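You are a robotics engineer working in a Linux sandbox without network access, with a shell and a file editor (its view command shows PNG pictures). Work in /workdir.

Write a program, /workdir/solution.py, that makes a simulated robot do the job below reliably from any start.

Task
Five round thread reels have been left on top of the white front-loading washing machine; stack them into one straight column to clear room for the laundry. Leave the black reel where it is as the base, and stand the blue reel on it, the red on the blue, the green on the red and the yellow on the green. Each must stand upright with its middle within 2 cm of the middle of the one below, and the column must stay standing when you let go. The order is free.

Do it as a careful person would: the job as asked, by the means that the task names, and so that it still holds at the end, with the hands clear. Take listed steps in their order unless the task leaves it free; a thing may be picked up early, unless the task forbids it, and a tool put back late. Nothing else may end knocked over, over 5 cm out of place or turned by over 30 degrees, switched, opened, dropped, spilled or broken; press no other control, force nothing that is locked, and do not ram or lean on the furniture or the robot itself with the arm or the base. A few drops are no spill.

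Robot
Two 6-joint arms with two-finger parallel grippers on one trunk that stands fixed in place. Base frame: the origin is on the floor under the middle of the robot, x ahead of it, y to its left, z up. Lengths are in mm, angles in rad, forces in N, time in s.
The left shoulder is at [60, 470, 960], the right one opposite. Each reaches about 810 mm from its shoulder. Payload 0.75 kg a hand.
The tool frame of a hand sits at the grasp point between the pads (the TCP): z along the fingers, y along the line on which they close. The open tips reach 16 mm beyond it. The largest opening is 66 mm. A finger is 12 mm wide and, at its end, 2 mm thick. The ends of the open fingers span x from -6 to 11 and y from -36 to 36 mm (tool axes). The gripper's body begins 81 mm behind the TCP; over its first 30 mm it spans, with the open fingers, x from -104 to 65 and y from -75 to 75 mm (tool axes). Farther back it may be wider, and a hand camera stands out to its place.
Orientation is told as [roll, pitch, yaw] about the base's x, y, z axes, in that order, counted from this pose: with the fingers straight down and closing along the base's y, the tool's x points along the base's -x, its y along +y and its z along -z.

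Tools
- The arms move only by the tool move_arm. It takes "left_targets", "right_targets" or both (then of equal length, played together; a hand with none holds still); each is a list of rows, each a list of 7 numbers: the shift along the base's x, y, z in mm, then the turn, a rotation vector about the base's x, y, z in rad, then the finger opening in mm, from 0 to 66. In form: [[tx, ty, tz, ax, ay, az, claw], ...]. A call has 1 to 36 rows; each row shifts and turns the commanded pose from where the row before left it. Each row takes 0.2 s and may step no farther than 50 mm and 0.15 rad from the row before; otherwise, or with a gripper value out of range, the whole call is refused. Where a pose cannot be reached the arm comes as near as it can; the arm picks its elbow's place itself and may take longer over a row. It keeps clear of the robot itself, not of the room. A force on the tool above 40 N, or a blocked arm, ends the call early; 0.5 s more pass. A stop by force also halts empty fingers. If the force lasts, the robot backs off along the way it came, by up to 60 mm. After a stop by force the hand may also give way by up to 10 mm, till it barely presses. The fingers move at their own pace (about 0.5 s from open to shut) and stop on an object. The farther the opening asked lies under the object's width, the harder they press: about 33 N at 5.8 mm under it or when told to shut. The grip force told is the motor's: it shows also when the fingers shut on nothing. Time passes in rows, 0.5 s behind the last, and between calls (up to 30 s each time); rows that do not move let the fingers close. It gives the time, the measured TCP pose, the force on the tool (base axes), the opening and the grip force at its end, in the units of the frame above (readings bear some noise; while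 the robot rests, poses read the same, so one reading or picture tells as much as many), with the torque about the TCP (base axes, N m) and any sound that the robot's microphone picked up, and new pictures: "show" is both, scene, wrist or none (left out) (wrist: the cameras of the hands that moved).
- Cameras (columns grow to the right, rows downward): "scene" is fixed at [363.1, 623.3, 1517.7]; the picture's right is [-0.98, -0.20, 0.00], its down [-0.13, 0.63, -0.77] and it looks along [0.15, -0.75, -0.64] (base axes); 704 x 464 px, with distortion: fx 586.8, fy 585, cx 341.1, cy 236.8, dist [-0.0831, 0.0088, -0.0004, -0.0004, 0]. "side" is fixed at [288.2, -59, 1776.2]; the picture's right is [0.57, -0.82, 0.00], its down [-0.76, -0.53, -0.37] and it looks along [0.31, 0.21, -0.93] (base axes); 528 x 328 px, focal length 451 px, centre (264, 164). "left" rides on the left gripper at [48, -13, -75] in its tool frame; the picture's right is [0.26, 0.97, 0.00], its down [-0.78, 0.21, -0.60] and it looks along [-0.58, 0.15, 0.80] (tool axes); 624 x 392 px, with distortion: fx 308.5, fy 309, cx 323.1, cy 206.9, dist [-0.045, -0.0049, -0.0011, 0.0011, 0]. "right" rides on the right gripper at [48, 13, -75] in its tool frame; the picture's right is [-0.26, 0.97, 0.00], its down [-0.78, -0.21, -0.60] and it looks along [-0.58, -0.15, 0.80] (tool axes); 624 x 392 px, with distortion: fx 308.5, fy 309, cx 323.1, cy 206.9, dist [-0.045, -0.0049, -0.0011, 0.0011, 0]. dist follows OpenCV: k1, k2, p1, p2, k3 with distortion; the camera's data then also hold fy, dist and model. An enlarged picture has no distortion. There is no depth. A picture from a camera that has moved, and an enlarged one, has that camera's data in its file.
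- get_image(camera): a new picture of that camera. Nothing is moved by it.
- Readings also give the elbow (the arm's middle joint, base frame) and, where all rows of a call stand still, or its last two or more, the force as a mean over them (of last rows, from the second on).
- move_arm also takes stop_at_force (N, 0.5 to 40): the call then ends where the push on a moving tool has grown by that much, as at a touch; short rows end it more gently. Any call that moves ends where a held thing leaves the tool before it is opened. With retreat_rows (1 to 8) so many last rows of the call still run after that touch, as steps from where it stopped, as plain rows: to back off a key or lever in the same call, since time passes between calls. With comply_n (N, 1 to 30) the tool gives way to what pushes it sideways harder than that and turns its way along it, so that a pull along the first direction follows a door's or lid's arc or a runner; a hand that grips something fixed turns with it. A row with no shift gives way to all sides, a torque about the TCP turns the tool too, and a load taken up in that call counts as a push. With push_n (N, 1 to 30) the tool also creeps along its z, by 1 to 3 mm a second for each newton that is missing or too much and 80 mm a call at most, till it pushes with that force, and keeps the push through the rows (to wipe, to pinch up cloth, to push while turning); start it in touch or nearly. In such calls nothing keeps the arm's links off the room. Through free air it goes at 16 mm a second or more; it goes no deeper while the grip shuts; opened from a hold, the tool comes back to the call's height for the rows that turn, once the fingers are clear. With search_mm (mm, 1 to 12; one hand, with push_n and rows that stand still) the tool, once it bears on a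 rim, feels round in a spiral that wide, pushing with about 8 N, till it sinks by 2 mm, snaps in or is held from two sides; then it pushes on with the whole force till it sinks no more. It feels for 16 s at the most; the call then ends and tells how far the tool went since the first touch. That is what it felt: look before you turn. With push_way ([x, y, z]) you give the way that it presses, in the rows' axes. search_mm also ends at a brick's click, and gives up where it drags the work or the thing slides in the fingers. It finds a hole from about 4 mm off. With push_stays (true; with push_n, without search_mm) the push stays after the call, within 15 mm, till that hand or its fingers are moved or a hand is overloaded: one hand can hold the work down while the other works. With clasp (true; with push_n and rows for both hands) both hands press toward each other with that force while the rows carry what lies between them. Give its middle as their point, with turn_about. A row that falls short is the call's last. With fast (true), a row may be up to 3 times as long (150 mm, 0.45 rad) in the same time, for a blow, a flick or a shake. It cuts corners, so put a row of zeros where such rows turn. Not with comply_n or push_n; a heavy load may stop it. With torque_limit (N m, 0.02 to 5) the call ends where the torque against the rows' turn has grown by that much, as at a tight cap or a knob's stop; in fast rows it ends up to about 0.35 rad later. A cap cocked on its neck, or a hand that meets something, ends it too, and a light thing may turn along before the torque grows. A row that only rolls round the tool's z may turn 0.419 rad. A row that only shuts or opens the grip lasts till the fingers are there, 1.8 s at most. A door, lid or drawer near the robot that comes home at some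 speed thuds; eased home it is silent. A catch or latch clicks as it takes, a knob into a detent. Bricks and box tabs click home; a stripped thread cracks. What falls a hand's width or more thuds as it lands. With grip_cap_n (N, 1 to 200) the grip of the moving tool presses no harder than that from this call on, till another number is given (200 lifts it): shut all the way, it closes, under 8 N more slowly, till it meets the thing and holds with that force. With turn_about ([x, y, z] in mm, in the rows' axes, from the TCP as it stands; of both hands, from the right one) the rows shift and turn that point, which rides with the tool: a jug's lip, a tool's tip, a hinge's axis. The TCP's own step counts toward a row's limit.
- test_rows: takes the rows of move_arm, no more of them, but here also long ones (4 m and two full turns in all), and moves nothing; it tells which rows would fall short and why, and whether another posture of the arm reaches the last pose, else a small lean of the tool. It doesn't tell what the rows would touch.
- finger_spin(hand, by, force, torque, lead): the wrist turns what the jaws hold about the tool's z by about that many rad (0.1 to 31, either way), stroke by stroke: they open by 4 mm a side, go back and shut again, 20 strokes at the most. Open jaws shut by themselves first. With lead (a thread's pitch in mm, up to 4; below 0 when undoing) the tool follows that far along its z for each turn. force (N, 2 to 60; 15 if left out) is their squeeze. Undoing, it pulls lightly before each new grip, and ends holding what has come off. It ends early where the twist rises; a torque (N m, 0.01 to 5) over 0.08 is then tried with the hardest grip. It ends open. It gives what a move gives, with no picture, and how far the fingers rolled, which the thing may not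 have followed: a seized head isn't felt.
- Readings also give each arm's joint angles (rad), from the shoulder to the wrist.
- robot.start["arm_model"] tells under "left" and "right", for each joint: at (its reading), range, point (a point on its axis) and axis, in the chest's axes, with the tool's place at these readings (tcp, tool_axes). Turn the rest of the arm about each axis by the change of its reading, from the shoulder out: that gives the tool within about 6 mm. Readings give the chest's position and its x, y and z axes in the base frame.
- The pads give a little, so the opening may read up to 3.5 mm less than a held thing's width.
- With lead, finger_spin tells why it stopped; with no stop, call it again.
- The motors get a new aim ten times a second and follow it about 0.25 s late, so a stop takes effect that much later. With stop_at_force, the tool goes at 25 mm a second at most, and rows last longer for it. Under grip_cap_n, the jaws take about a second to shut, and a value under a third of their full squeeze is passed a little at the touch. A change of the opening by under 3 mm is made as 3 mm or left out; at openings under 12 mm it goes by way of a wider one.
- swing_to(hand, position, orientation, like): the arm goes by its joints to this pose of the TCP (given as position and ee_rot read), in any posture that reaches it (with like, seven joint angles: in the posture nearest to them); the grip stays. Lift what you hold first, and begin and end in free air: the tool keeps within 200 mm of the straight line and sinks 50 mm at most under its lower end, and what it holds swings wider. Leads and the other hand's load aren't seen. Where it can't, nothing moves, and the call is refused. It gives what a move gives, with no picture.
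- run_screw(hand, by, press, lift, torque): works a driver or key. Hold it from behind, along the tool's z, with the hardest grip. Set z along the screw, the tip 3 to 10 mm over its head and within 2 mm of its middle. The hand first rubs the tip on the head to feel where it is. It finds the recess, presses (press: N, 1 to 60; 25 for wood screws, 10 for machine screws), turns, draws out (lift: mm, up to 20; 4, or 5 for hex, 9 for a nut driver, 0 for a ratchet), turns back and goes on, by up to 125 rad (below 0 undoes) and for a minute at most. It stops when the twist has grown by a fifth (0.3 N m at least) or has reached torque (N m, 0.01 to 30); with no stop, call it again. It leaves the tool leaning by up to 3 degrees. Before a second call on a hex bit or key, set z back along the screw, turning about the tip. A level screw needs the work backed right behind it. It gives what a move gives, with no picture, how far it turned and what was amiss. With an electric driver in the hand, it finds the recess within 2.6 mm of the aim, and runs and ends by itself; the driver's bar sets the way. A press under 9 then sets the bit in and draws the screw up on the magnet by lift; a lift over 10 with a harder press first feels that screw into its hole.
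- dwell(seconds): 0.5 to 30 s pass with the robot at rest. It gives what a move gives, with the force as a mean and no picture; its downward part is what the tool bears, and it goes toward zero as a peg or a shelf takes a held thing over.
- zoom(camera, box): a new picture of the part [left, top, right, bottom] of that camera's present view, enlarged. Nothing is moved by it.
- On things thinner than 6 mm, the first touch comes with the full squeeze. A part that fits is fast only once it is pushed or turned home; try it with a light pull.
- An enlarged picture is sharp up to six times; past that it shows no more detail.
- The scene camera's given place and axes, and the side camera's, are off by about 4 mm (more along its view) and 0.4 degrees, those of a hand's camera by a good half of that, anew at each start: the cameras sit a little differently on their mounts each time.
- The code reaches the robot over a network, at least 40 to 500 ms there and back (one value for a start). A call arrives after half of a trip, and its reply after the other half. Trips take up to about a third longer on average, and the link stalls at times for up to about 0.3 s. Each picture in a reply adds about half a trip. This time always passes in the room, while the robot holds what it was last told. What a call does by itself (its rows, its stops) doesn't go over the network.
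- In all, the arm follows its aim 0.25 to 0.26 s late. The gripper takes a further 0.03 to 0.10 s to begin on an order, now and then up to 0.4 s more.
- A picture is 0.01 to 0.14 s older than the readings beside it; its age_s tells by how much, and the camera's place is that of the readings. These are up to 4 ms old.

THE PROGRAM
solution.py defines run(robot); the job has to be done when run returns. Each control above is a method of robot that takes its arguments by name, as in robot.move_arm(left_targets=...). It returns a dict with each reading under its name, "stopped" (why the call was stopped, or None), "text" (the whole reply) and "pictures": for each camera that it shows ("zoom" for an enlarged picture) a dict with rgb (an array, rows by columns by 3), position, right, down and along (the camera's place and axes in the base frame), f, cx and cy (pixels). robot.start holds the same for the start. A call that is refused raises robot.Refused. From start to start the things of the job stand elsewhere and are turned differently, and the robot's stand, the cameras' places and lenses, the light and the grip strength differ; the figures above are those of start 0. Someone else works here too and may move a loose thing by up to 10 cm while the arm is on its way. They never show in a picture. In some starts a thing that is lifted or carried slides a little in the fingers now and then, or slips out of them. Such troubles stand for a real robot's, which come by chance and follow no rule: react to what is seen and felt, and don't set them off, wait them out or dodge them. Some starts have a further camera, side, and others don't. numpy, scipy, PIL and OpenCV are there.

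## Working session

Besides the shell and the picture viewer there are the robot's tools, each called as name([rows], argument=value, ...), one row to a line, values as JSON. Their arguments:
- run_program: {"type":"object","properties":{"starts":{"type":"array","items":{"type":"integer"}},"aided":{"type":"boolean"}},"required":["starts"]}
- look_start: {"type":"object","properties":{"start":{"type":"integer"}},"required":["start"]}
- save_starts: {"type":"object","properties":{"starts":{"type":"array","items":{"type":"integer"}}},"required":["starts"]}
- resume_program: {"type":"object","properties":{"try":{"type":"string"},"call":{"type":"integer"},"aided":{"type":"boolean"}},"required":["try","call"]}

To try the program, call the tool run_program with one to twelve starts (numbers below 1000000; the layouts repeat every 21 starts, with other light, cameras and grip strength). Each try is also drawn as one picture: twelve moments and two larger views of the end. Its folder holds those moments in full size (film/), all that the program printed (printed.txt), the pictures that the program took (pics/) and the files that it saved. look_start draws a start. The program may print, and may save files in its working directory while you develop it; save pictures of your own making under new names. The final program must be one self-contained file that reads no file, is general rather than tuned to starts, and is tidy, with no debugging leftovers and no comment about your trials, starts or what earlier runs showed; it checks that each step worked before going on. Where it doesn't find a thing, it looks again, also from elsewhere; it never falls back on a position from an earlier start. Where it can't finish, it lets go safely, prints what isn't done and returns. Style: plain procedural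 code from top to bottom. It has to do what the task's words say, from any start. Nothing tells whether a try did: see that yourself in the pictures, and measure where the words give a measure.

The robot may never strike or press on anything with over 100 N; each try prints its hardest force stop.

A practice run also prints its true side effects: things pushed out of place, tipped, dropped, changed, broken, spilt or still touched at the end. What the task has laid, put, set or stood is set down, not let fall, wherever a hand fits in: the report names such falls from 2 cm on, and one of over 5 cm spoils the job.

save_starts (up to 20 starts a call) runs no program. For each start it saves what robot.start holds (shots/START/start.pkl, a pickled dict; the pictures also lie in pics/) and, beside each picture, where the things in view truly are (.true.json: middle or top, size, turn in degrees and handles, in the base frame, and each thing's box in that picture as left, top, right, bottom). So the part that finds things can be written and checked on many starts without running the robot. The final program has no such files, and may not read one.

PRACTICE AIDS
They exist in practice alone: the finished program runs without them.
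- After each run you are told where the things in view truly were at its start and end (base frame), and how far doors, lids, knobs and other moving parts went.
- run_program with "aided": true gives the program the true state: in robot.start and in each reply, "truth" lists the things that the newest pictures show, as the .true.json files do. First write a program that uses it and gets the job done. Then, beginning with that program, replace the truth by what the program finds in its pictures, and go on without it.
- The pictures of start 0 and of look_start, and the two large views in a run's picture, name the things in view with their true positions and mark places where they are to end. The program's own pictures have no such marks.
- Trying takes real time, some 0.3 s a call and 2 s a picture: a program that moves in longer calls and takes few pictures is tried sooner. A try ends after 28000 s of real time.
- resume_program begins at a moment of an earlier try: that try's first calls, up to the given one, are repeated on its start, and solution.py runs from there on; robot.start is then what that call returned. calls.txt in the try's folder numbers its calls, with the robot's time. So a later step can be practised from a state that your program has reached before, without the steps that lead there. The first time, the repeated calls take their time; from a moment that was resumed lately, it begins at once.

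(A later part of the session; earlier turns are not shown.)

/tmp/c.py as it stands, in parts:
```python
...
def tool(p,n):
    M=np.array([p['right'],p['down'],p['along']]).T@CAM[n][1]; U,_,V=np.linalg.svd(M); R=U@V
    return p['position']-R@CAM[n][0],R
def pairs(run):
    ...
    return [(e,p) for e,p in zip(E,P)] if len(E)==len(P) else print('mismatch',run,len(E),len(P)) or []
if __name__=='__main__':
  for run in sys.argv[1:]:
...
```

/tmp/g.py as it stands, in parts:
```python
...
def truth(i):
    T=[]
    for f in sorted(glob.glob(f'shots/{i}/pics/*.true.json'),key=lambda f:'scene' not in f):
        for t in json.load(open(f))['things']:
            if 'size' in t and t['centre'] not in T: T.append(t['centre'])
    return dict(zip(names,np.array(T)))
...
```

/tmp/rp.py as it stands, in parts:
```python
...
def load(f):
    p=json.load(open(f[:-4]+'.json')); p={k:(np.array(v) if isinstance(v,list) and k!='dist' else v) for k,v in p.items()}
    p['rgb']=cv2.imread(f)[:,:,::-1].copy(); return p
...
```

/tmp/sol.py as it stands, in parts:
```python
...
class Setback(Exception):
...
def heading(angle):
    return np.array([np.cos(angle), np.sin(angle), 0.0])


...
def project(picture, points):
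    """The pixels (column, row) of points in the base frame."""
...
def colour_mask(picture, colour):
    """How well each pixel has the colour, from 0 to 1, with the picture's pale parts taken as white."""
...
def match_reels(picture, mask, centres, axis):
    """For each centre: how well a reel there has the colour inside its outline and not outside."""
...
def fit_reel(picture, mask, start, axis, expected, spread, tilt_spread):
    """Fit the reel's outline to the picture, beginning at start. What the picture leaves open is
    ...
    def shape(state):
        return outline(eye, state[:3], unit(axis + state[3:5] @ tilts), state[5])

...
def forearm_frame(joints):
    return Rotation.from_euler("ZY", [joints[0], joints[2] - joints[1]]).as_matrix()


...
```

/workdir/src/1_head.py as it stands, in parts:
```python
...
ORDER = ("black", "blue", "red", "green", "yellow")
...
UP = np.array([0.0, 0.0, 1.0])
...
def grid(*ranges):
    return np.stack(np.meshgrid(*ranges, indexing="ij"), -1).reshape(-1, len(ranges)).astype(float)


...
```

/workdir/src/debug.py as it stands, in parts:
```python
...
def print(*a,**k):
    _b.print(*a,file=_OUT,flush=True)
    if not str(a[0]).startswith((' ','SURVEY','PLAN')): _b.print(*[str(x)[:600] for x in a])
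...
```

```bash
cd /workdir && grep -n -B14 -A14 '!!!' runs/014_start19/log.txt | cut -c1-200; echo; sed -n '1,200p' runs/014_start29/log.txt | awk '/place way/{p=1} p' | awk '/SURVEY/{exit} 1' | cut -c1-200
```

```text
173-   reg green 18 True #105 q0.85 v1.00 dshift [-0.1 -1.2  0.7] shift [ -6.3 -13.5  29.2] tilt [2.1 0.6 0. ]
174-      move r 1 by [29.9 10.7 -2. ] err [-1.9 -0.3 -6.5] [-0.5  0.5  0.3] lag [ -1.   3. -24.  -8.  -0.   6.] q [ 0.76  0.68 -0.19  0.63  0.18] F 25 t 391.0
175-      move r 1 by [1.9 0.3 6.5] err [-0.5 -1.  -4.4] [-0.4  0.2 -0.2] lag [ -1.   4. -19.   2.  -2.  -2.] q [ 0.76  0.68 -0.2   0.63  0.2 ] F 15 t 393.3
176-   held #107 q0.76 v1.00 [ 3.9 -0.6  0.3] pitch 29.2 roll 0.3 open 27.6
177-   reg green 10 True #108 q0.90 v0.75 dshift [0.9 0.2 0.3] shift [ -5.4 -13.3  29.5] tilt [2.  0.8 0. ]
178-      move r 1 by [-1.   0.7 32.7] err [-0.7 -0.3 -1.9] [-0.3  0.   0.3] lag [  1.   2. -16.  -7.  -1.  10.] q [ 0.74  0.55 -0.17  0.73  0.15] F 11 t 398.7
179-      move r 1 by [ 50.2 -22.1  -3.8] err [-0.4  0.2  1.1] [ 0.3 -0.4  0.3] lag [  1.  -3. -23.  -9.  13.   9.] q [ 0.65  0.41 -0.04  0.74  0.01] F 10 t 404.8
180-      move r 1 by [  1.    0.4 -13.4] err [ 1.8 -1.4 -9.5] [-0.5  0.7 -0.5] lag [  3.  -1. -20.  -1.  10.  -2.] q [ 0.63  0.44 -0.06  0.73  0.03] F 5 t 406.5
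181-      move r 1 by [-1.8  1.4  9.5] err [-1.1 -0.9 -7.4] [-0.8  1.1  0.1] lag [  4.  42. -15.  -5.  -5.   2.] q [ 0.63  0.43 -0.04  0.76  0.02] F 14 t 408.2
182-      move r 1 by [1.1 0.9 7.4] err [ 0.1 -0.5 -1. ] [-0.2  0.1 -0.1] lag [  4.  43. -16.  -0.  -8.   0.] q [ 0.64  0.42 -0.05  0.74  0.02] F 13 t 409.7
183-   held #109 q0.70 v1.00 [ 3.2 -0.1 -0.9] pitch 29.4 roll 0.3 open 27.6
184-   reg green 7 True #110 q0.77 v0.27 dshift [0.1 0.4 0.1] shift [ -5.3 -12.9  29.6] tilt [2.  0.8 0. ]
185-   SCENE yellow #111 q0.00 v1.00 dshift [0. 0. 0.] alone False
186-   FOOT beside 0.7 gap 8.3 lean 0.1
187:!!! call 204 t 413.1 stopped in row 5 (right hand): the force on the tool passed its limit at 40 N (the readings are from after the stop); the commanded pose is now the measured one []
188-the right arm was stopped: stopped in row 5 (right hand): the force on the tool passed its limit at 40 N (the readings are from after the stop); the commanded pose is now the measured one
189-      move r 1 by [-35.2 -32.6  80. ] err [  2.4   2.3 -11.7] [-0.7  0.5  0.2] lag [  0.  35. -12.  -3.   3.   6.] q [ 0.81  0.5  -0.04  0.86  0.01] F 34 t 417.3
190-      move r 1 by [-278.8 -104.   -87.8] err [ 0.4  1.1 -0.2] [-0.1 -0.2 -0. ] lag [-2. 27.  5.  4. -7. -2.] q [ 1.19  1.06 -0.    1.7   1.05] F 20 t 429.1
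191-SURVEY top 877.0 {'black': [571.0, 4.5, 904.5], 'blue': [571.1, 2.8, 959.5], 'red': [570.9, 3.1, 1014.5], 'green': [572.1, 2.4, 1069.5]} [([465.0, -255.0, 892.0], 18.0)]
192-   place way: rate 13.2 swing 10 lean 1
193-      move r 1 by [164.8  95.8  65.2] err [-1.8  0.3  1.8] [ 0.3 -0.1  0.2] lag [-2.  1. -8. -2. -2.  1.] q [ 1.12  0.98  0.02  0.85 -0.06] F 4 t 441.1
194-   held #117 q0.69 v1.00 [ 3.6 -0.4 -1.1] pitch 27.9 roll 0.0 open 27.6
195-   reg green 40 True #118 q0.85 v1.00 dshift [ 0.6 -2.6 -0.8] shift [ -4.7 -15.5  28.8] tilt [2.2 0.  0. ]
196-      move r 1 by [ 69.9  38.4 -43.7] err [-1.7  1.1 -5.2] [-0.6  0.4  0.2] lag [ -3.  10.  -8.   6. -10.  -5.] q [ 0.92  0.95  0.16  0.51 -0.21] F 17 t 448.3
197-      move r 1 by [ 1.7 -1.1  5.2] err [-1.3  1.7 -3.2] [0.  0.2 0.3] lag [ -3.  43. -13.  -5.  -4.   6.] q [ 0.92  0.95  0.17  0.5  -0.22] F 9 t 449.8
198-   held #120 q0.71 v1.00 [ 3.1 -0.6 -1.2] pitch 29.1 roll 0.3 open 27.6
199-   reg green 18 True #121 q0.89 v1.00 dshift [ 0.6 -1.1  0.8] shift [ -4.1 -16.5  29.6] tilt [2.  0.4 0. ]
200-      move r 1 by [26.9 14.4 -2.4] err [-0.4 -1.3 -7. ] [-0.9  0.7 -0.1] lag [ -0.   9. -11.  11. -15.  -9.] q [ 0.79  0.74  0.15  0.61 -0.2 ] F 28 t 458.3
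201-      move r 1 by [0.4 1.3 7. ] err [-0.1  1.4 -2.2] [0.2 0.  0.2] lag [ -0.  43. -12.   1.  -6.  -1.] q [ 0.79  0.73  0.17  0.59 -0.22] F 14 t 459.8

   place way: rate 24.0 swing 0 lean 0
      move r 1 by [-68.4 -73.7  44.5] err [-0.1 -1.  -0.3] [-0.4  0.1  0.3] lag [  3.  39.   1. -12. -12.  18.] q [ 1.11  1.44 -0.31  0.47  0.42] F 18 t 83.2
   held #17 q0.93 v1.00 [-2.8  0.6 -0.9] pitch 44.8 roll -0.0 open 30.4
   reg black 40 True #18 q0.92 v1.00 dshift [ 1.2  2.5 -0.2] shift [ 1.7 11.8  7.2] tilt [-1.7  0.6 -0. ]
      move r 1 by [ 73.6  18.5 -35.1] err [-2.2 -0.5 -0.8] [-0.1  0.1  0.3] lag [ -2.   1. -18.  -3.  -9.   6.] q [ 0.88  1.2  -0.15  0.44  0.22] F 17 t 87.6
   held #19 q0.85 v1.00 [-3.1  0.8 -0.8] pitch 44.8 roll -0.0 open 30.4
   reg black 18 True #20 q0.89 v1.00 dshift [ 0.4 -0.6  0.4] shift [ 2.1 11.2  7.6] tilt [-1.5  1.   0. ]
      move r 1 by [ 30.9   9.6 -14.1] err [-1.4 -2.6 -0.9] [-0.   0.1 -0.1] lag [  1.  -2. -21.  -1.   1.  -1.] q [ 0.78  1.08 -0.12  0.45  0.17] F 8 t 93.4
   held #21 q0.84 v1.00 [-2.9  0.8 -0.2] pitch 44.5 roll -0.1 open 30.4
   reg black 10 True #22 q0.83 v1.00 dshift [ 0.1 -0.3 -0.5] shift [ 2.2 11.   7.1] tilt [-1.6  1.   0. ]
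      move r 1 by [ 1.1  2.7 13.7] err [-1.5 -2.7 -8.1] [-0.7  0.7  0.1] lag [  3.  43. -22.  -2.   2.   6.] q [ 0.78  1.06 -0.11  0.48  0.16] F 9 t 96.7
      move r 1 by [1.5 2.7 8.1] err [-0.3 -0.1 -0.7] [-0.1 -0.   0.1] lag [  3.  43. -23.  -1.  -1.   2.] q [ 0.78  1.05 -0.12  0.48  0.16] F 8 t 98.3
      move r 1 by [ 49.4 -24.   -5.3] err [-2.5 -2.  -4. ] [-0.5  0.6  0.1] lag [  0.   3. -17.   2. -10.   1.] q [ 0.7   0.93  0.04  0.53 -0.04] F 19 t 102.8
      move r 1 by [2.5 2.  4. ] err [-0.9 -0.5 -2. ] [-0.  -0.   0.2] lag [  1.   4. -15.  -7.  -1.  10.] q [ 0.7   0.93  0.04  0.52 -0.05] F 5 t 104.8
      move r 1 by [  0.9   0.5 -10. ] err [-1.8 -1.4 -2. ] [-0.5  0.4  0.2] lag [ 0.  1. -6. -2. -9.  5.] q [ 0.69  0.95  0.04  0.5  -0.04] F 7 t 106.5
      move r 1 by [1.8 1.4 2. ] err [-1.1 -0.2 -2.5] [-0.   0.   0.2] lag [  0.   5. -14.  -7.  -1.   9.] q [ 0.69  0.95  0.04  0.48 -0.05] F 5 t 108.5
   held #23 q0.79 v1.00 [-2.7  0.6 -0.4] pitch 44.5 roll -0.1 open 30.4
   reg black 7 True #24 q0.80 v0.53 dshift [-1.4  0.4 -0.5] shift [ 0.8 11.3  6.5] tilt [-1.6  1.   0. ]
   SCENE blue #25 q0.74 v1.00 dshift [-0.6  0.4  0. ] alone False
   FOOT beside 3.2 gap 5.1 lean 0.0
      move r 1 by [ 3.2 -0.1  2.9] err [-2.2 -0.8 -2.8] [-0.2  0.1  0.4] lag [ -0.   2. -19.  -7.   1.  12.] q [ 0.69  0.95  0.05  0.49 -0.06] F 14 t 112.4
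      move r 1 by [2.2 0.8 2.8] err [-2.2 -0.9 -3. ] [-0.3  0.2  0.4] lag [ -0.   3. -17.  -7.  -2.  12.] q [ 0.69  0.94  0.05  0.5  -0.06] F 14 t 114.5
      move r 1 by [2.2 0.9 3. ] err [-1.3 -1.2 -1.9] [-0.2  0.1  0. ] lag [ -0.   3. -15.   1.  -2.  -0.] q [ 0.69  0.94  0.04  0.5  -0.04] F 9 t 116.5
      move r 1 by [1.3 1.2 1.9] err [-1.1 -1.4 -2.8] [-0.1  0.1  0. ] lag [  0.   3. -18.  -0.   4.   1.] q [ 0.69  0.94  0.04  0.49 -0.05] F 7 t 118.6
   held #26 q0.79 v1.00 [-2.8  1.1 -0.3] pitch 44.5 roll -0.1 open 30.4
   reg black 7 True #27 q0.78 v0.51 dshift [ 0.4 -1.   0.5] shift [ 0.6 10.7  7. ] tilt [-1.5  1.1  0. ]
   SCENE blue #28 q0.71 v1.00 dshift [-0.2  1.3  0. ] alone False
   FOOT beside 1.4 gap 5.6 lean 0.2
      move r 1 by [ 0.   0.  -2.6] err [-2.1 -1.5 -3.7] [-0.5  0.6 -0. ] lag [-0.  2. -7.  1. -4. -1.] q [ 0.68  0.96  0.04  0.49 -0.05] F 5 t 122.1
   held #29 q0.91 v1.00 [-3.1  0.6 -0.4] pitch 44.7 roll -0.1 open 30.4
   reg black 7 True #30 q0.72 v0.62 dshift [ 0.2 -0.7 -0.2] shift [ 0.6 11.3  6.8] tilt [-1.7  1.   0. ]
   SCENE blue #31 q0.57 v1.00 dshift [-0.4 -0.3  0. ] alone False
   FOOT beside 5.1 gap -0.9 lean 0.8
      move r 1 by [-1.6 -1.4 10. ] err [-1.2 -1.4 -7.2] [-0.6  0.4  0. ] lag [ -0.  45. -14.   3.   4.  -0.] q [ 0.7   0.96  0.04  0.51 -0.04] F 15 t 125.9
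      move r 1 by [5.7 6.2 5.9] err [-1.5 -1.6 -2.4] [-0.2  0.1  0.1] lag [  1.   1. -19.  -2.   1.   5.] q [ 0.69  0.94  0.05  0.5  -0.05] F 12 t 128.4
      move r 1 by [1.5 1.6 2.4] err [-1.1 -1.5 -2. ] [-0.2  0.   0.2] lag [  1.   2. -18.  -3.   2.   7.] q [ 0.68  0.94  0.05  0.5  -0.05] F 9 t 130.5
      move r 1 by [1.1 1.5 2. ] err [-2.2 -0.9 -3.1] [-0.2  0.4  0.4] lag [  1.   3. -17. -13.  -3.  15.] q [ 0.68  0.94  0.06  0.5  -0.06] F 13 t 132.5
      move r 1 by [2.2 0.9 3.1] err [-1.6 -0.3 -1.8] [-0.   0.1  0.5] lag [  1.   3. -15. -16.  -0.  20.] q [ 0.68  0.94  0.06  0.5  -0.07] F 5 t 134.7
   held #32 q0.86 v1.00 [-3.1  0.6 -0.7] pitch 44.9 roll -0.0 open 30.4
   reg black 7 True #33 q0.79 v0.54 dshift [-1.4 -0.6 -0.3] shift [-1.2 10.4  6.5] tilt [-1.6  1.1  0. ]
   SCENE blue #34 q0.73 v1.00 dshift [1.4 1.6 0. ] alone False
   FOOT beside 1.9 gap 6.1 lean 0.1
      move r 1 by [ 0.   0.  -3.1] err [-1.9 -1.2 -3.5] [-0.2  0.5  0.1] lag [  0.   1. -10.  -3.  -1.   3.] q [ 0.68  0.95  0.07  0.49 -0.07] F 6 t 138.3
   held #35 q0.86 v1.00 [-2.8  0.8 -0.4] pitch 45.0 roll -0.1 open 30.4
   reg black 7 True #36 q0.74 v0.68 dshift [-0.1 -1.3  0.5] shift [ 0.2 10.7  7. ] tilt [-1.5  1.2  0. ]
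   SCENE blue #37 q0.62 v1.00 dshift [0.1 0.8 0. ] alone False
   FOOT beside 4.3 gap -0.5 lean 0.6
      move r 1 by [-36.4 -31.3  80. ] err [ 0.4 -1.1 -6.2] [-0.5  0.3  0. ] lag [ 1. 30. -5.  4. -4.  1.] q [ 0.92  1.11  0.06  0.58 -0.07] F 17 t 149.8
      move r 1 by [-190.3 -151.3   72.4] err [-0.7 -1.5  2.5] [ 0.5 -0.5  0.4] lag [ 4. 27. -8. -3.  9. 10.] q [1.31 1.22 0.   1.66 0.69] F 17 t 154.9
```

```bash
cd /workdir && cat > /tmp/t2.py <<'E'
import sys,re,glob,numpy as np,collections
D=collections.defaultdict(list)
for f in glob.glob('runs/01[34]_start*/log.txt'):
    if '013_start20' in f or '014_start26' in f: continue
    first=set()
    for l in open(f):
        if l.startswith('PLAN'): arm=l.split()[2]
        m=re.match(r'   reg (\w+) (\d+) (\w+) #\d+ q(\S+) v(\S+) dshift \[(.*?)\] shift \[(.*?)\]',l)
        if m:
            k=int(m[2])
            if k==45 and arm not in first: first.add(arm); k=46
            D[k].append((np.linalg.norm([float(x) for x in m[6].split()]),np.linalg.norm([float(x) for x in m[7].split()]),float(m[4]),m[3]=='True'))
for k in sorted(D):
    a=np.array(D[k]); print(k,len(a),'fail',int((a[:,3]==0).sum()),'dshift',np.percentile(a[:,0],[50,90,100]).round(1),'shift',np.percentile(a[:,1],[50,90,100]).round(1),'q',np.percentile(a[:,2],[0,5,50]).round(2))
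E
python3 /tmp/t2.py
```

```text
6 106 fail 0 dshift [0.7 1.6 2.2] shift [15.8 26.4 35. ] q [0.67 0.71 0.86]
7 227 fail 1 dshift [1.  3.1 5.9] shift [16.2 27.5 33.7] q [0.3  0.71 0.85]
8 90 fail 0 dshift [1.5 2.4 3.6] shift [16.7 27.1 36.1] q [0.73 0.79 0.9 ]
10 73 fail 0 dshift [1.2 2.4 4.1] shift [16.8 28.4 33.7] q [0.62 0.74 0.88]
12 90 fail 0 dshift [ 3.   7.6 12.8] shift [17.4 27.4 38. ] q [0.75 0.8  0.91]
14 90 fail 0 dshift [0.8 2.2 3.3] shift [16.4 26.5 34. ] q [0.74 0.78 0.88]
18 73 fail 0 dshift [ 3.6  7.7 14.7] shift [17.6 28.6 34.1] q [0.6  0.74 0.86]
40 73 fail 0 dshift [10.1 16.9 31.4] shift [18.4 29.  34.3] q [0.73 0.79 0.9 ]
45 55 fail 0 dshift [ 5.7  9.3 12.5] shift [18.1 26.6 33.8] q [0.75 0.78 0.86]
46 35 fail 0 dshift [15.3 24.9 30.8] shift [15.3 24.9 30.8] q [0.71 0.77 0.88]
```

```bash
cd /workdir && cat > /tmp/t3.py <<'E'
import glob,numpy as np
np.set_printoptions(suppress=True,precision=1,linewidth=200)
exec(open('/tmp/sol.py').read())
rows=[]
for k,f in enumerate(sorted(glob.glob('runs/01[34]_start*/log.npy'))):
    if '013_start20' in f or '014_start26' in f: continue
    L=np.load(f)
    for r in L:
        if r[-1]: continue
        rows.append(np.r_[2*k+r[0],r[3:9]-r[9:15],r[9:15]-r[15:21],r[9:15],r[31:37],np.linalg.norm(r[28:31])])
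A=np.array(rows); g=A[:,0]; lag=A[:,1:7]*1e3; ch=A[:,7:13]*1e3; q=A[:,13:19]; way=A[:,19:25]
work=q[:,1]<1.05
for j in range(6):
    print('joint',j)
    for s in (-1,1):
        for lo,hi in ((2,8),(8,50),(50,3000)):
            m=work&(s*ch[:,j]>lo)&(s*ch[:,j]<=hi)&(way[:,j]*s>=0)
            if m.sum()>5:
                gm={x:lag[m&(g==x),j].mean() for x in set(g[m])}
                res=lag[m,j]-np.array([gm[x] for x in g[m]])
                print('  way',s,'size',lo,hi,'n',m.sum(),'lag pct',np.percentile(lag[m,j],[10,50,90]),'between arms sd %.1f within sd %.1f'%(np.std(list(gm.values())),res.std()))
# posture dependence
for j in (1,2,4):
    m=work&(abs(ch[:,j])>3)&(abs(ch[:,j])<80)&(way[:,j]*ch[:,j]>=0)
    fore=q[:,2]-q[:,1]
    hand=np.array([ (forearm_frame(x)@Rotation.from_euler('XYX',x[3:]).as_matrix())[:,0]@heading(x[0]) for x in q])
    X=np.c_[np.ones(len(q)),np.sign(ch[:,j]),np.cos(q[:,1]),np.cos(fore),hand]
    b=np.linalg.lstsq(X[m],lag[m,j],rcond=None)[0]; b0=np.linalg.lstsq(X[m][:,:2],lag[m,j],rcond=None)[0]
    print(j,b,(lag[m,j]-X[m]@b).std().round(1),b0,(lag[m,j]-X[m][:,:2]@b0).std().round(1))
    print('   per arm sag,fric:',[np.linalg.lstsq(X[m&(g==x)][:,:2],lag[m&(g==x),j],rcond=None)[0].round().astype(int).tolist() for x in sorted(set(g)) if (m&(g==x)).sum()>10])
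E
python3 /tmp/t3.py
```

```text
joint 0
  way -1 size 2 8 n 113 lag pct [-3.8 -0.6  1.2] between arms sd 1.1 within sd 1.6
  way -1 size 8 50 n 211 lag pct [-3.7 -1.8  0.5] between arms sd 1.1 within sd 1.4
  way -1 size 50 3000 n 161 lag pct [-4.1 -1.8  0.6] between arms sd 1.5 within sd 1.6
  way 1 size 2 8 n 105 lag pct [-1.1  0.9  2.8] between arms sd 1.3 within sd 1.3
  way 1 size 8 50 n 151 lag pct [-0.6  1.4  3.7] between arms sd 1.2 within sd 1.5
  way 1 size 50 3000 n 127 lag pct [-0.4  2.3  4.5] between arms sd 1.4 within sd 1.4
joint 1
  way -1 size 2 8 n 231 lag pct [ 2.9  6.7 11. ] between arms sd 4.2 within sd 5.5
  way -1 size 8 50 n 110 lag pct [ 1.6  6.3 12.1] between arms sd 3.1 within sd 3.0
  way -1 size 50 3000 n 533 lag pct [2.1 5.4 9.1] between arms sd 1.2 within sd 2.9
  way 1 size 2 8 n 134 lag pct [22.  41.1 52.8] between arms sd 5.5 within sd 10.9
  way 1 size 8 50 n 86 lag pct [24.1 45.6 53.3] between arms sd 6.9 within sd 9.1
  way 1 size 50 3000 n 192 lag pct [28.8 38.9 49. ] between arms sd 4.0 within sd 7.0
joint 2
  way -1 size 2 8 n 251 lag pct [-16.6 -10.6  -4.6] between arms sd 2.9 within sd 4.4
  way -1 size 8 50 n 209 lag pct [-19.1 -12.5  -4. ] between arms sd 4.3 within sd 6.1
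  way -1 size 50 3000 n 492 lag pct [-17.9 -11.7  -4.8] between arms sd 2.3 within sd 5.3
  way 1 size 2 8 n 213 lag pct [-11.   -0.    6.5] between arms sd 4.8 within sd 5.8
  way 1 size 8 50 n 266 lag pct [-10.3  -1.8   6.9] between arms sd 4.4 within sd 6.7
  way 1 size 50 3000 n 237 lag pct [-6.5  0.7  6.5] between arms sd 2.1 within sd 5.1
joint 3
  way -1 size 2 8 n 272 lag pct [-9.1 -0.7  5.2] between arms sd 3.2 within sd 5.1
  way -1 size 8 50 n 310 lag pct [-11.8  -0.    8.8] between arms sd 3.5 within sd 7.2
  way -1 size 50 3000 n 159 lag pct [-13.3  -3.7   6.1] between arms sd 3.5 within sd 6.9
  way 1 size 2 8 n 219 lag pct [-6.6 -0.6  6.7] between arms sd 3.2 within sd 4.8
  way 1 size 8 50 n 220 lag pct [-10.1  -2.1   7.5] between arms sd 3.7 within sd 6.2
  way 1 size 50 3000 n 139 lag pct [-4.7  3.3 11.3] between arms sd 4.2 within sd 5.9
joint 4
  way -1 size 2 8 n 363 lag pct [-12.3  -5.2   1.2] between arms sd 3.2 within sd 4.5
  way -1 size 8 50 n 464 lag pct [-11.9  -4.5   2.5] between arms sd 2.3 within sd 5.5
  way -1 size 50 3000 n 236 lag pct [-12.1  -5.7  -0.5] between arms sd 1.9 within sd 4.2
  way 1 size 2 8 n 126 lag pct [-7.  -0.6  5.6] between arms sd 2.0 within sd 4.3
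  way 1 size 8 50 n 136 lag pct [-8.  -2.   4.8] between arms sd 2.9 within sd 4.8
  way 1 size 50 3000 n 103 lag pct [-5.8  1.6  6.4] between arms sd 3.5 within sd 4.6
joint 5
  way -1 size 2 8 n 204 lag pct [-6.6  0.8  7.3] between arms sd 3.0 within sd 4.9
  way -1 size 8 50 n 228 lag pct [-8.3  1.6  9.3] between arms sd 3.9 within sd 6.4
  way -1 size 50 3000 n 136 lag pct [-13.1  -3.1   5.6] between arms sd 4.6 within sd 6.4
  way 1 size 2 8 n 233 lag pct [-6.4  0.5  9.3] between arms sd 3.6 within sd 5.3
  way 1 size 8 50 n 295 lag pct [-9.3 -0.7 11.5] between arms sd 4.0 within sd 7.1
  way 1 size 50 3000 n 145 lag pct [-6.2  2.5 10.1] between arms sd 3.1 within sd 6.1
1 [ 4.5 16.7  2.8 22.  -5.6] 7.8 [23.7 17. ] 7.9
   per arm sag,fric: [[23, 15], [23, 16], [20, 13], [25, 18], [26, 22], [24, 17], [28, 19], [25, 19], [24, 19], [21, 12], [3, -3], [20, 15], [19, 15], [26, 19], [30, 19], [21, 18], [3, -3], [26, 20], [25, 21], [22, 18], [27, 18]]
2 [-15.6   4.8  -0.8   8.8   1.6] 6.7 [-6.5  4.9] 6.7
   per arm sag,fric: [[-16, -1], [-8, 5], [-6, 5], [-5, 6], [-4, 8], [-4, 6], [-6, 5], [-6, 6], [-6, 5], [-5, 4], [-8, 5], [-8, 6], [-3, 6], [-4, 4], [-7, 5], [-11, 5], [-5, 5], [-7, 4], [-8, 4], [-3, 2], [-3, 7], [-8, 3], [-10, 4], [-9, 1], [-8, 4], [-6, 6], [-5, 4], [-9, 3], [-7, 3], [-5, 7]]
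4 [  9.7   1.8   0.5 -13.2  -0.8] 5.4 [-3.1  1.7] 5.4
   per arm sag,fric: [[-2, 1], [-4, 4], [-3, 0], [-3, 3], [-5, 3], [-2, 2], [-5, 2], [-4, 2], [-7, -4], [-3, 2], [-3, 1], [-2, 1], [-1, 1], [-3, 2], [-4, 2], [-5, 2], [-3, 3], [-6, 3], [-1, 1], [-6, 2], [-2, 2], [-1, 2], [-6, -1], [-2, 4], [-2, 1], [-1, 2], [-1, 0], [-2, 1], [-3, 1], [-4, 0], [-1, 1], [-3, 3], [-5, 4]]
```

```bash
cd /workdir && cat >> /tmp/t3.py <<'E'
print('reversals')
S=np.array([0,23.5,-6,0,-3,0]);F=np.array([1.2,18,5.5,1,2,1])
for j in range(6):
  for name,rev in (('rev',-1),('same',1)):
    D=[]
    for x in set(g):
        i=np.flatnonzero(g==x)
        for a,b in zip(i,i[1:]):
            if work[b] and 2<abs(ch[b,j])<50 and way[b,j]*ch[b,j]>=0 and way[a,j]*np.sign(ch[b,j])*rev>0:
                s=np.sign(ch[b,j]); D.append((lag[b,j]-S[j]-s*F[j],lag[a,j]-S[j]-rev*s*F[j],s))
    D=np.array(D)
    for s in (-1,1):
        d=D[D[:,2]==s]
        if len(d)>8:
            k=np.polyfit(d[:,1],d[:,0],1); print(j,name,s,len(d),'prior rms %.1f'%np.sqrt((d[:,0]**2).mean()),'slope %.2f off %.1f'%tuple(k),'res %.1f'%(d[:,0]-np.polyval(k,d[:,1])).std(),'full-carry rms %.1f'%np.sqrt(((d[:,0]-d[:,1])**2).mean()))
E
python3 /tmp/t3.py | sed -n '/reversals/,$p'
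```

```text
reversals
0 rev -1 28 prior rms 2.1 slope 0.59 off -1.2 res 1.8 full-carry rms 2.5
0 rev 1 36 prior rms 1.7 slope 0.06 off 0.2 res 1.7 full-carry rms 2.7
0 same -1 152 prior rms 1.9 slope 0.34 off 0.0 res 1.7 full-carry rms 2.2
0 same 1 82 prior rms 1.8 slope 0.14 off 0.3 res 1.7 full-carry rms 2.4
1 rev -1 49 prior rms 3.4 slope 0.07 off 1.0 res 3.1 full-carry rms 7.1
1 rev 1 47 prior rms 8.3 slope -0.18 off 2.1 res 8.0 full-carry rms 9.2
1 same -1 257 prior rms 5.5 slope 0.86 off 2.1 res 4.5 full-carry rms 5.0
1 same 1 106 prior rms 12.9 slope -0.22 off 0.6 res 12.8 full-carry rms 16.7
2 rev -1 69 prior rms 7.2 slope 0.32 off 3.4 res 6.2 full-carry rms 9.4
2 rev 1 104 prior rms 7.0 slope 0.23 off -2.5 res 6.4 full-carry rms 8.8
2 same -1 223 prior rms 5.7 slope 0.62 off 1.4 res 4.8 full-carry rms 5.8
2 same 1 289 prior rms 6.4 slope 0.56 off -1.7 res 5.3 full-carry rms 6.7
3 rev -1 144 prior rms 6.1 slope 0.28 off 2.5 res 5.5 full-carry rms 7.8
3 rev 1 154 prior rms 6.6 slope 0.37 off -2.4 res 5.8 full-carry rms 7.8
3 same -1 352 prior rms 7.7 slope 0.64 off 2.3 res 6.5 full-carry rms 8.2
3 same 1 201 prior rms 6.6 slope 0.59 off -3.7 res 5.5 full-carry rms 8.2
4 rev -1 96 prior rms 4.6 slope 0.39 off 0.9 res 4.2 full-carry rms 5.5
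4 rev 1 164 prior rms 5.0 slope 0.23 off -0.6 res 4.9 full-carry rms 6.6
4 same -1 685 prior rms 5.7 slope 0.51 off 1.3 res 5.0 full-carry rms 6.1
4 same 1 69 prior rms 5.3 slope 0.60 off -3.7 res 4.7 full-carry rms 7.6
5 rev -1 136 prior rms 6.4 slope 0.21 off 1.9 res 6.1 full-carry rms 8.2
5 rev 1 124 prior rms 5.5 slope 0.13 off -1.8 res 5.2 full-carry rms 8.2
5 same -1 229 prior rms 6.5 slope 0.60 off 3.8 res 5.1 full-carry rms 8.0
5 same 1 341 prior rms 8.1 slope 0.62 off -2.6 res 7.0 full-carry rms 8.6
```

```bash
cd /workdir && cat /tmp/g.py | head -30; cat > /tmp/t4.py <<'E'
import sys,pickle
exec(open('/tmp/g.py').read().split("if __name__")[0])
exec(open('/tmp/c.py').read().split("if __name__")[0])
out=[]
for run in sorted(glob.glob('runs/01[34]_start*')):
    n=int(run.split('start')[1]); T=truth(n%21)
    fs=sorted(glob.glob(run+'/pics/*_zoom.png'))[:5]; line=''
    for f in fs:
        p=load(f); mid=np.array(p['rgb'].shape[1::-1])/2
        c=min(ORDER,key=lambda c:np.linalg.norm(project(p,T[c])-mid)); t=T[c]+[0,0,.5]
        mask=colour_mask(p,c); off=grid(np.arange(-20,21),np.arange(-20,21))@[p['right'],p['down']]
        c0=(t+off)[match_reels(p,mask,t+off,UP).argmax()]
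        r=[]
        for loss in ([0.4,0.25],[0.2,0.2],[0.02,0.02]):
            BLUR_LOSS=np.array(loss)
            c1,a,q,v=fit_reel(p,mask,c0,UP,c0,60,0.03); d=np.linalg.norm(t-p['position'])
            r.append((np.linalg.norm(c1-p['position'])/d-1)*100); 
        out.append(r+[d,q,ORDER.index(c),n]); line+=' %s %s q%.2f'%(c[:3],np.round(r,1),q)
    print(n,'d %.0f f %.0f'%(d,p['f']),line,flush=True)
A=np.array(out); print(A[:,:3].mean(0),A[:,:3].std(0))
for k in range(5): print(ORDER[k],A[A[:,5]==k,:3].mean(0),A[A[:,5]==k,:3].std(0))
E
python3 /tmp/t4.py
```

```text
import pickle,sys,json,glob,time
exec(open('src/1_head.py').read()+open('src/2_vision.py').read())
np.set_printoptions(suppress=True,precision=1,linewidth=200)
names=['blue','black','red','green','yellow','cork']
def truth(i):
    T=[]
    for f in sorted(glob.glob(f'shots/{i}/pics/*.true.json'),key=lambda f:'scene' not in f):
        for t in json.load(open(f))['things']:
            if 'size' in t and t['centre'] not in T: T.append(t['centre'])
    return dict(zip(names,np.array(T)))
if __name__=='__main__':
  for i in range(40):
    s=pickle.load(open(f'shots/{i}/start.pkl','rb')); T=truth(i); pic=s['pictures']['scene']; out=''; t0=time.time()
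    for n in names[:5]:
        C=reel_candidates(pic,n,np.arange(720,1051,40) if n=='blue' else [877.5],[UP],3)
        sc,c,a=C[0]
        f=fit_reel(pic,colour_mask(pic,n),c,a,c,60,0.02)
        e=pic['position']; c2=e+(f[0]-e)*(877.5-e[2])/(f[0][2]-e[2])
        out+=f' {n[:3]} {sc:.2f}/{C[1][0] if len(C)>1 else 0:.2f} q{f[2]:.2f} dz{f[0][2]-877.5:4.0f} e{np.linalg.norm(c2-T[n]):3.0f}|'
    print(i,out,'%.1fs'%(time.time()-t0))
1 d 835 f 2739  bla [-2.  -1.6 -1.3] q0.98 blu [-2.2 -1.9 -1.6] q0.96 red [-2.  -1.6 -1.2] q0.96 gre [-2.3 -1.9 -1.6] q0.96 yel [-1.8 -1.4 -1. ] q0.91
12 d 1407 f 2837  bla [-1.3 -0.9 -0.5] q0.97 blu [-1.5 -1.1 -0.6] q0.95 red [-1.2 -0.7 -0.4] q0.93 gre [-1.5 -1.1 -0.7] q0.96 yel [-1.6 -1.  -0.4] q0.86
13 d 1036 f 2903  bla [-1.5 -1.1 -0.7] q0.89 blu [-1.9 -1.7 -1.4] q0.85 red [-1.7 -1.4 -0.9] q0.94 gre [-1.7 -1.4 -1. ] q0.86 yel [-1.4 -1.  -0.7] q0.77
15 d 1145 f 2802  bla [-0.9 -0.4 -0. ] q0.90 blu [-0.9 -0.4 -0. ] q0.91 red [-1.1 -0.6 -0.1] q0.89 gre [-1.1 -0.6 -0.1] q0.88 yel [-0.8 -0.5  0. ] q0.82
16 d 770 f 2616  bla [-1.9 -1.6 -1.3] q0.94 blu [-1.9 -1.5 -1.2] q0.95 red [-1.9 -1.6 -1.3] q0.93 gre [-2.  -1.6 -1.2] q0.94 yel [-1.6 -1.2 -0.9] q0.86
17 d 866 f 2778  bla [-1.7 -1.3 -1. ] q0.94 blu [-1.7 -1.3 -0.9] q0.95 red [-1.9 -1.5 -1.1] q0.89 gre [-1.9 -1.6 -1.2] q0.92 yel [-1.8 -1.6 -1.2] q0.72
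20 d 709 f 2558  bla [-1.3 -0.9 -0.6] q0.93 blu [-1.1 -0.7 -0.3] q0.96 red [-1.3 -0.9 -0.6] q0.96 gre [-1.1 -0.7 -0.4] q0.94 yel [-1.1 -0.9 -0.5] q0.83
6 d 885 f 2843  bla [-1.7 -1.3 -0.9] q0.96 blu [-1.4 -1.1 -0.8] q0.92 red [-1.3 -1.  -0.7] q0.94 gre [-1.7 -1.5 -1.2] q0.88 yel [-1.5 -1.2 -0.8] q0.95
18 d 873 f 2696  bla [-0.7 -0.4  0.1] q0.83 blu [-0.6 -0.1  0.3] q0.90 red [-0.5 -0.2  0.3] q0.75 gre [-0.4 -0.1  0.3] q0.82 yel [-0.7 -0.8 -0.2] q0.67
19 d 1266 f 2462  bla [-1.9 -1.5 -0.9] q0.76 blu [-1.4 -0.9 -0.4] q0.78 red [-2.5 -2.  -1.3] q0.78 gre [-1.6 -1.2 -0.5] q0.71 yel [-2.2 -1.5 -1. ] q0.65
20 d 709 f 2558  bla [-1.3 -0.9 -0.6] q0.93 blu [-1.1 -0.7 -0.3] q0.96 red [-1.3 -0.9 -0.6] q0.96 gre [-1.1 -0.7 -0.4] q0.94 yel [-1.1 -0.8 -0.5] q0.83
22 d 812 f 2790  bla [-1.2 -0.8 -0.5] q0.95 blu [-1.3 -0.9 -0.5] q0.95 red [-0.9 -0.6 -0.3] q0.94 gre [-1.1 -0.7 -0.4] q0.97 yel [-1.1 -0.8 -0.6] q0.82
24 d 920 f 2798  bla [-0.1  0.3  0.5] q0.98 blu [-0.2  0.1  0.5] q0.96 red [-0.1  0.3  0.7] q0.96 gre [-0.2  0.3  0.6] q0.95 yel [-0.7 -0.1  0.4] q0.85
26 d 1746 f 2830  bla [-0.9 -0.4  0.1] q0.83 blu [-0.9 -0.3  0.1] q0.85 red [-1.  -0.6  0.1] q0.89 gre [-1.3 -0.9 -0.2] q0.74 yel [-0.7 -0.2  0.3] q0.69
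27 d 768 f 2787  bla [-1.5 -1.1 -0.8] q0.92 blu [-1.5 -1.1 -0.8] q0.97 red [-1.4 -1.1 -0.8] q0.94 gre [-1.3 -0.9 -0.6] q0.94 yel [-1.4 -1.1 -0.8] q0.89
28 d 958 f 2864  bla [-0.9 -0.5 -0.1] q0.94 blu [-0.8 -0.4 -0. ] q0.91 red [-0.7 -0.3 -0. ] q0.95 gre [-0.7 -0.6 -0.2] q0.81 yel [-0.5 -0.1  0.3] q0.86
29 d 1404 f 2859  bla [-1.1 -0.8 -0.3] q0.97 blu [-1.2 -0.8 -0.5] q0.94 red [-0.8 -0.4  0. ] q0.93 gre [-1.2 -0.8 -0.5] q0.90 yel [-1.  -0.7 -0.3] q0.91
31 d 881 f 2720  bla [-0.6 -0.2  0.1] q0.85 blu [-0.5 -0.3  0.1] q0.94 red [-0.6 -0.1  0.2] q0.97 gre [-0.5 -0.1  0.2] q0.88 yel [-0.6 -0.1  0.2] q0.94
35 d 863 f 2780  bla [-1.7 -1.3 -0.9] q0.96 blu [-1.6 -1.3 -0.8] q0.96 red [-1.7 -1.5 -1.2] q0.95 gre [-1.4 -1.  -0.6] q0.93 yel [-1.8 -1.5 -1.1] q0.96
41 d 783 f 2628  bla [-1.1 -0.7 -0.4] q0.84 blu [-1.1 -0.7 -0.3] q0.93 red [-1.  -0.7 -0.3] q0.88 gre [-1.1 -0.8 -0.5] q0.95 yel [-0.9 -0.6 -0.4] q0.78
[-1.2 -0.9 -0.5] [0.5 0.5 0.5]
black [-1.3 -0.9 -0.5] [0.5 0.5 0.5]
blue [-1.3 -0.8 -0.5] [0.5 0.5 0.5]
red [-1.3 -0.9 -0.5] [0.6 0.6 0.6]
green [-1.2 -0.9 -0.5] [0.5 0.5 0.5]
yellow [-1.2 -0.9 -0.5] [0.5 0.5 0.5]
```

```bash
cd /workdir && python3 - <<'E'
import cv2,numpy as np
a=np.vstack([cv2.imread('runs/014_start26/fits%d.jpg'%k) for k in (1,2)])
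t=lambda i:a[(i-60)//10*176:((i-60)//10+1)*176,i%10*176:(i%10+1)*176]
cv2.imwrite('/tmp/v.png',cv2.resize(np.hstack([t(i) for i in (101,102,129,130,131)]),None,fx=1.7,fy=1.7,interpolation=cv2.INTER_CUBIC))
E
ls runs/014_start26/pics | grep zoom.png | sed -n '35,50p' | tr '\n' ' '; cat runs/014_start26/pics/004_zoom.json
```

```text
220_zoom.png 223_zoom.png 226_zoom.png 234_zoom.png 235_zoom.png 236_zoom.png 237_zoom.png 238_zoom.png 239_zoom.png 240_zoom.png 241_zoom.png 272_zoom.png 275_zoom.png 278_zoom.png 286_zoom.png 287_zoom.png {"position": [24.7, 927.9, 2093.5], "right": [-0.9073, -0.4204, 0.0], "down": [-0.3414, 0.7369, -0.5835], "along": [0.2453, -0.5294, -0.8121], "f": 2846.1, "cx": 399.4, "cy": 622.5, "age_s": 0.035}
```

View /tmp/v.png

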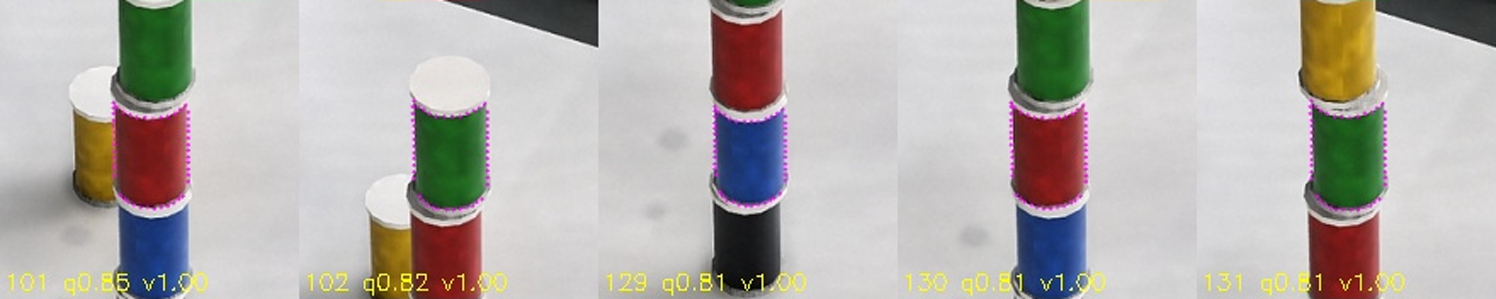

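```bash
cd /workdir && cat > /tmp/t5.py <<'E'
import glob,numpy as np,sys
for f in sorted(glob.glob('runs/0*_start*/log.txt')):
    if f<sys.argv[1]: continue
    prev=None; col=None; out=[]
    for l in open(f):
        if l.startswith('PLAN'): col=l.split()[1]
        if l.startswith('SURVEY') and '{' in l:
            R=eval(l[l.index('{'):l.index('}')+1])
            if prev:
                for c in R:
                    if c!=col and c in prev and np.linalg.norm(np.array(R[c][:3])-prev[c][:3])>6: out.append((c,prev[c][:3],R[c][:3]))
            prev=R
    if out: print(f,out[:2])
E
python3 /tmp/t5.py runs/008 | cut -c1-250; grep -h "open" runs/014_start*/log.txt | awk '{print $NF}' | sort -n | uniq -c | awk '{printf "%s:%s ",$2,$1}'
```

```text
runs/012_start1/log.txt [('green', [614.4, 59.8, 1045.6], [616.0, 65.6, 1045.6])]
runs/013_start20/log.txt [('blue', [647.7, -35.8, 940.9], [688.9, -55.6, 874.4]), ('red', [648.0, -35.7, 995.9], [720.4, 16.3, 874.4])]
runs/014_start26/log.txt [('red', [524.3, -93.4, 1004.0], [499.2, -41.8, 1059.0]), ('yellow', [526.0, -94.5, 1114.0], [673.5, 66.2, 882.5])]
27.2:1 27.3:4 27.4:5 27.5:3 27.6:19 27.8:2 28.3:16 28.5:7 28.8:3 28.9:1 29.0:2 29.4:7 29.6:31 29.7:37 29.8:46 29.9:27 30.0:31 30.1:13 30.2:9 30.3:25 30.4:71 30.6:27 30.7:3 30.8:5 
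```

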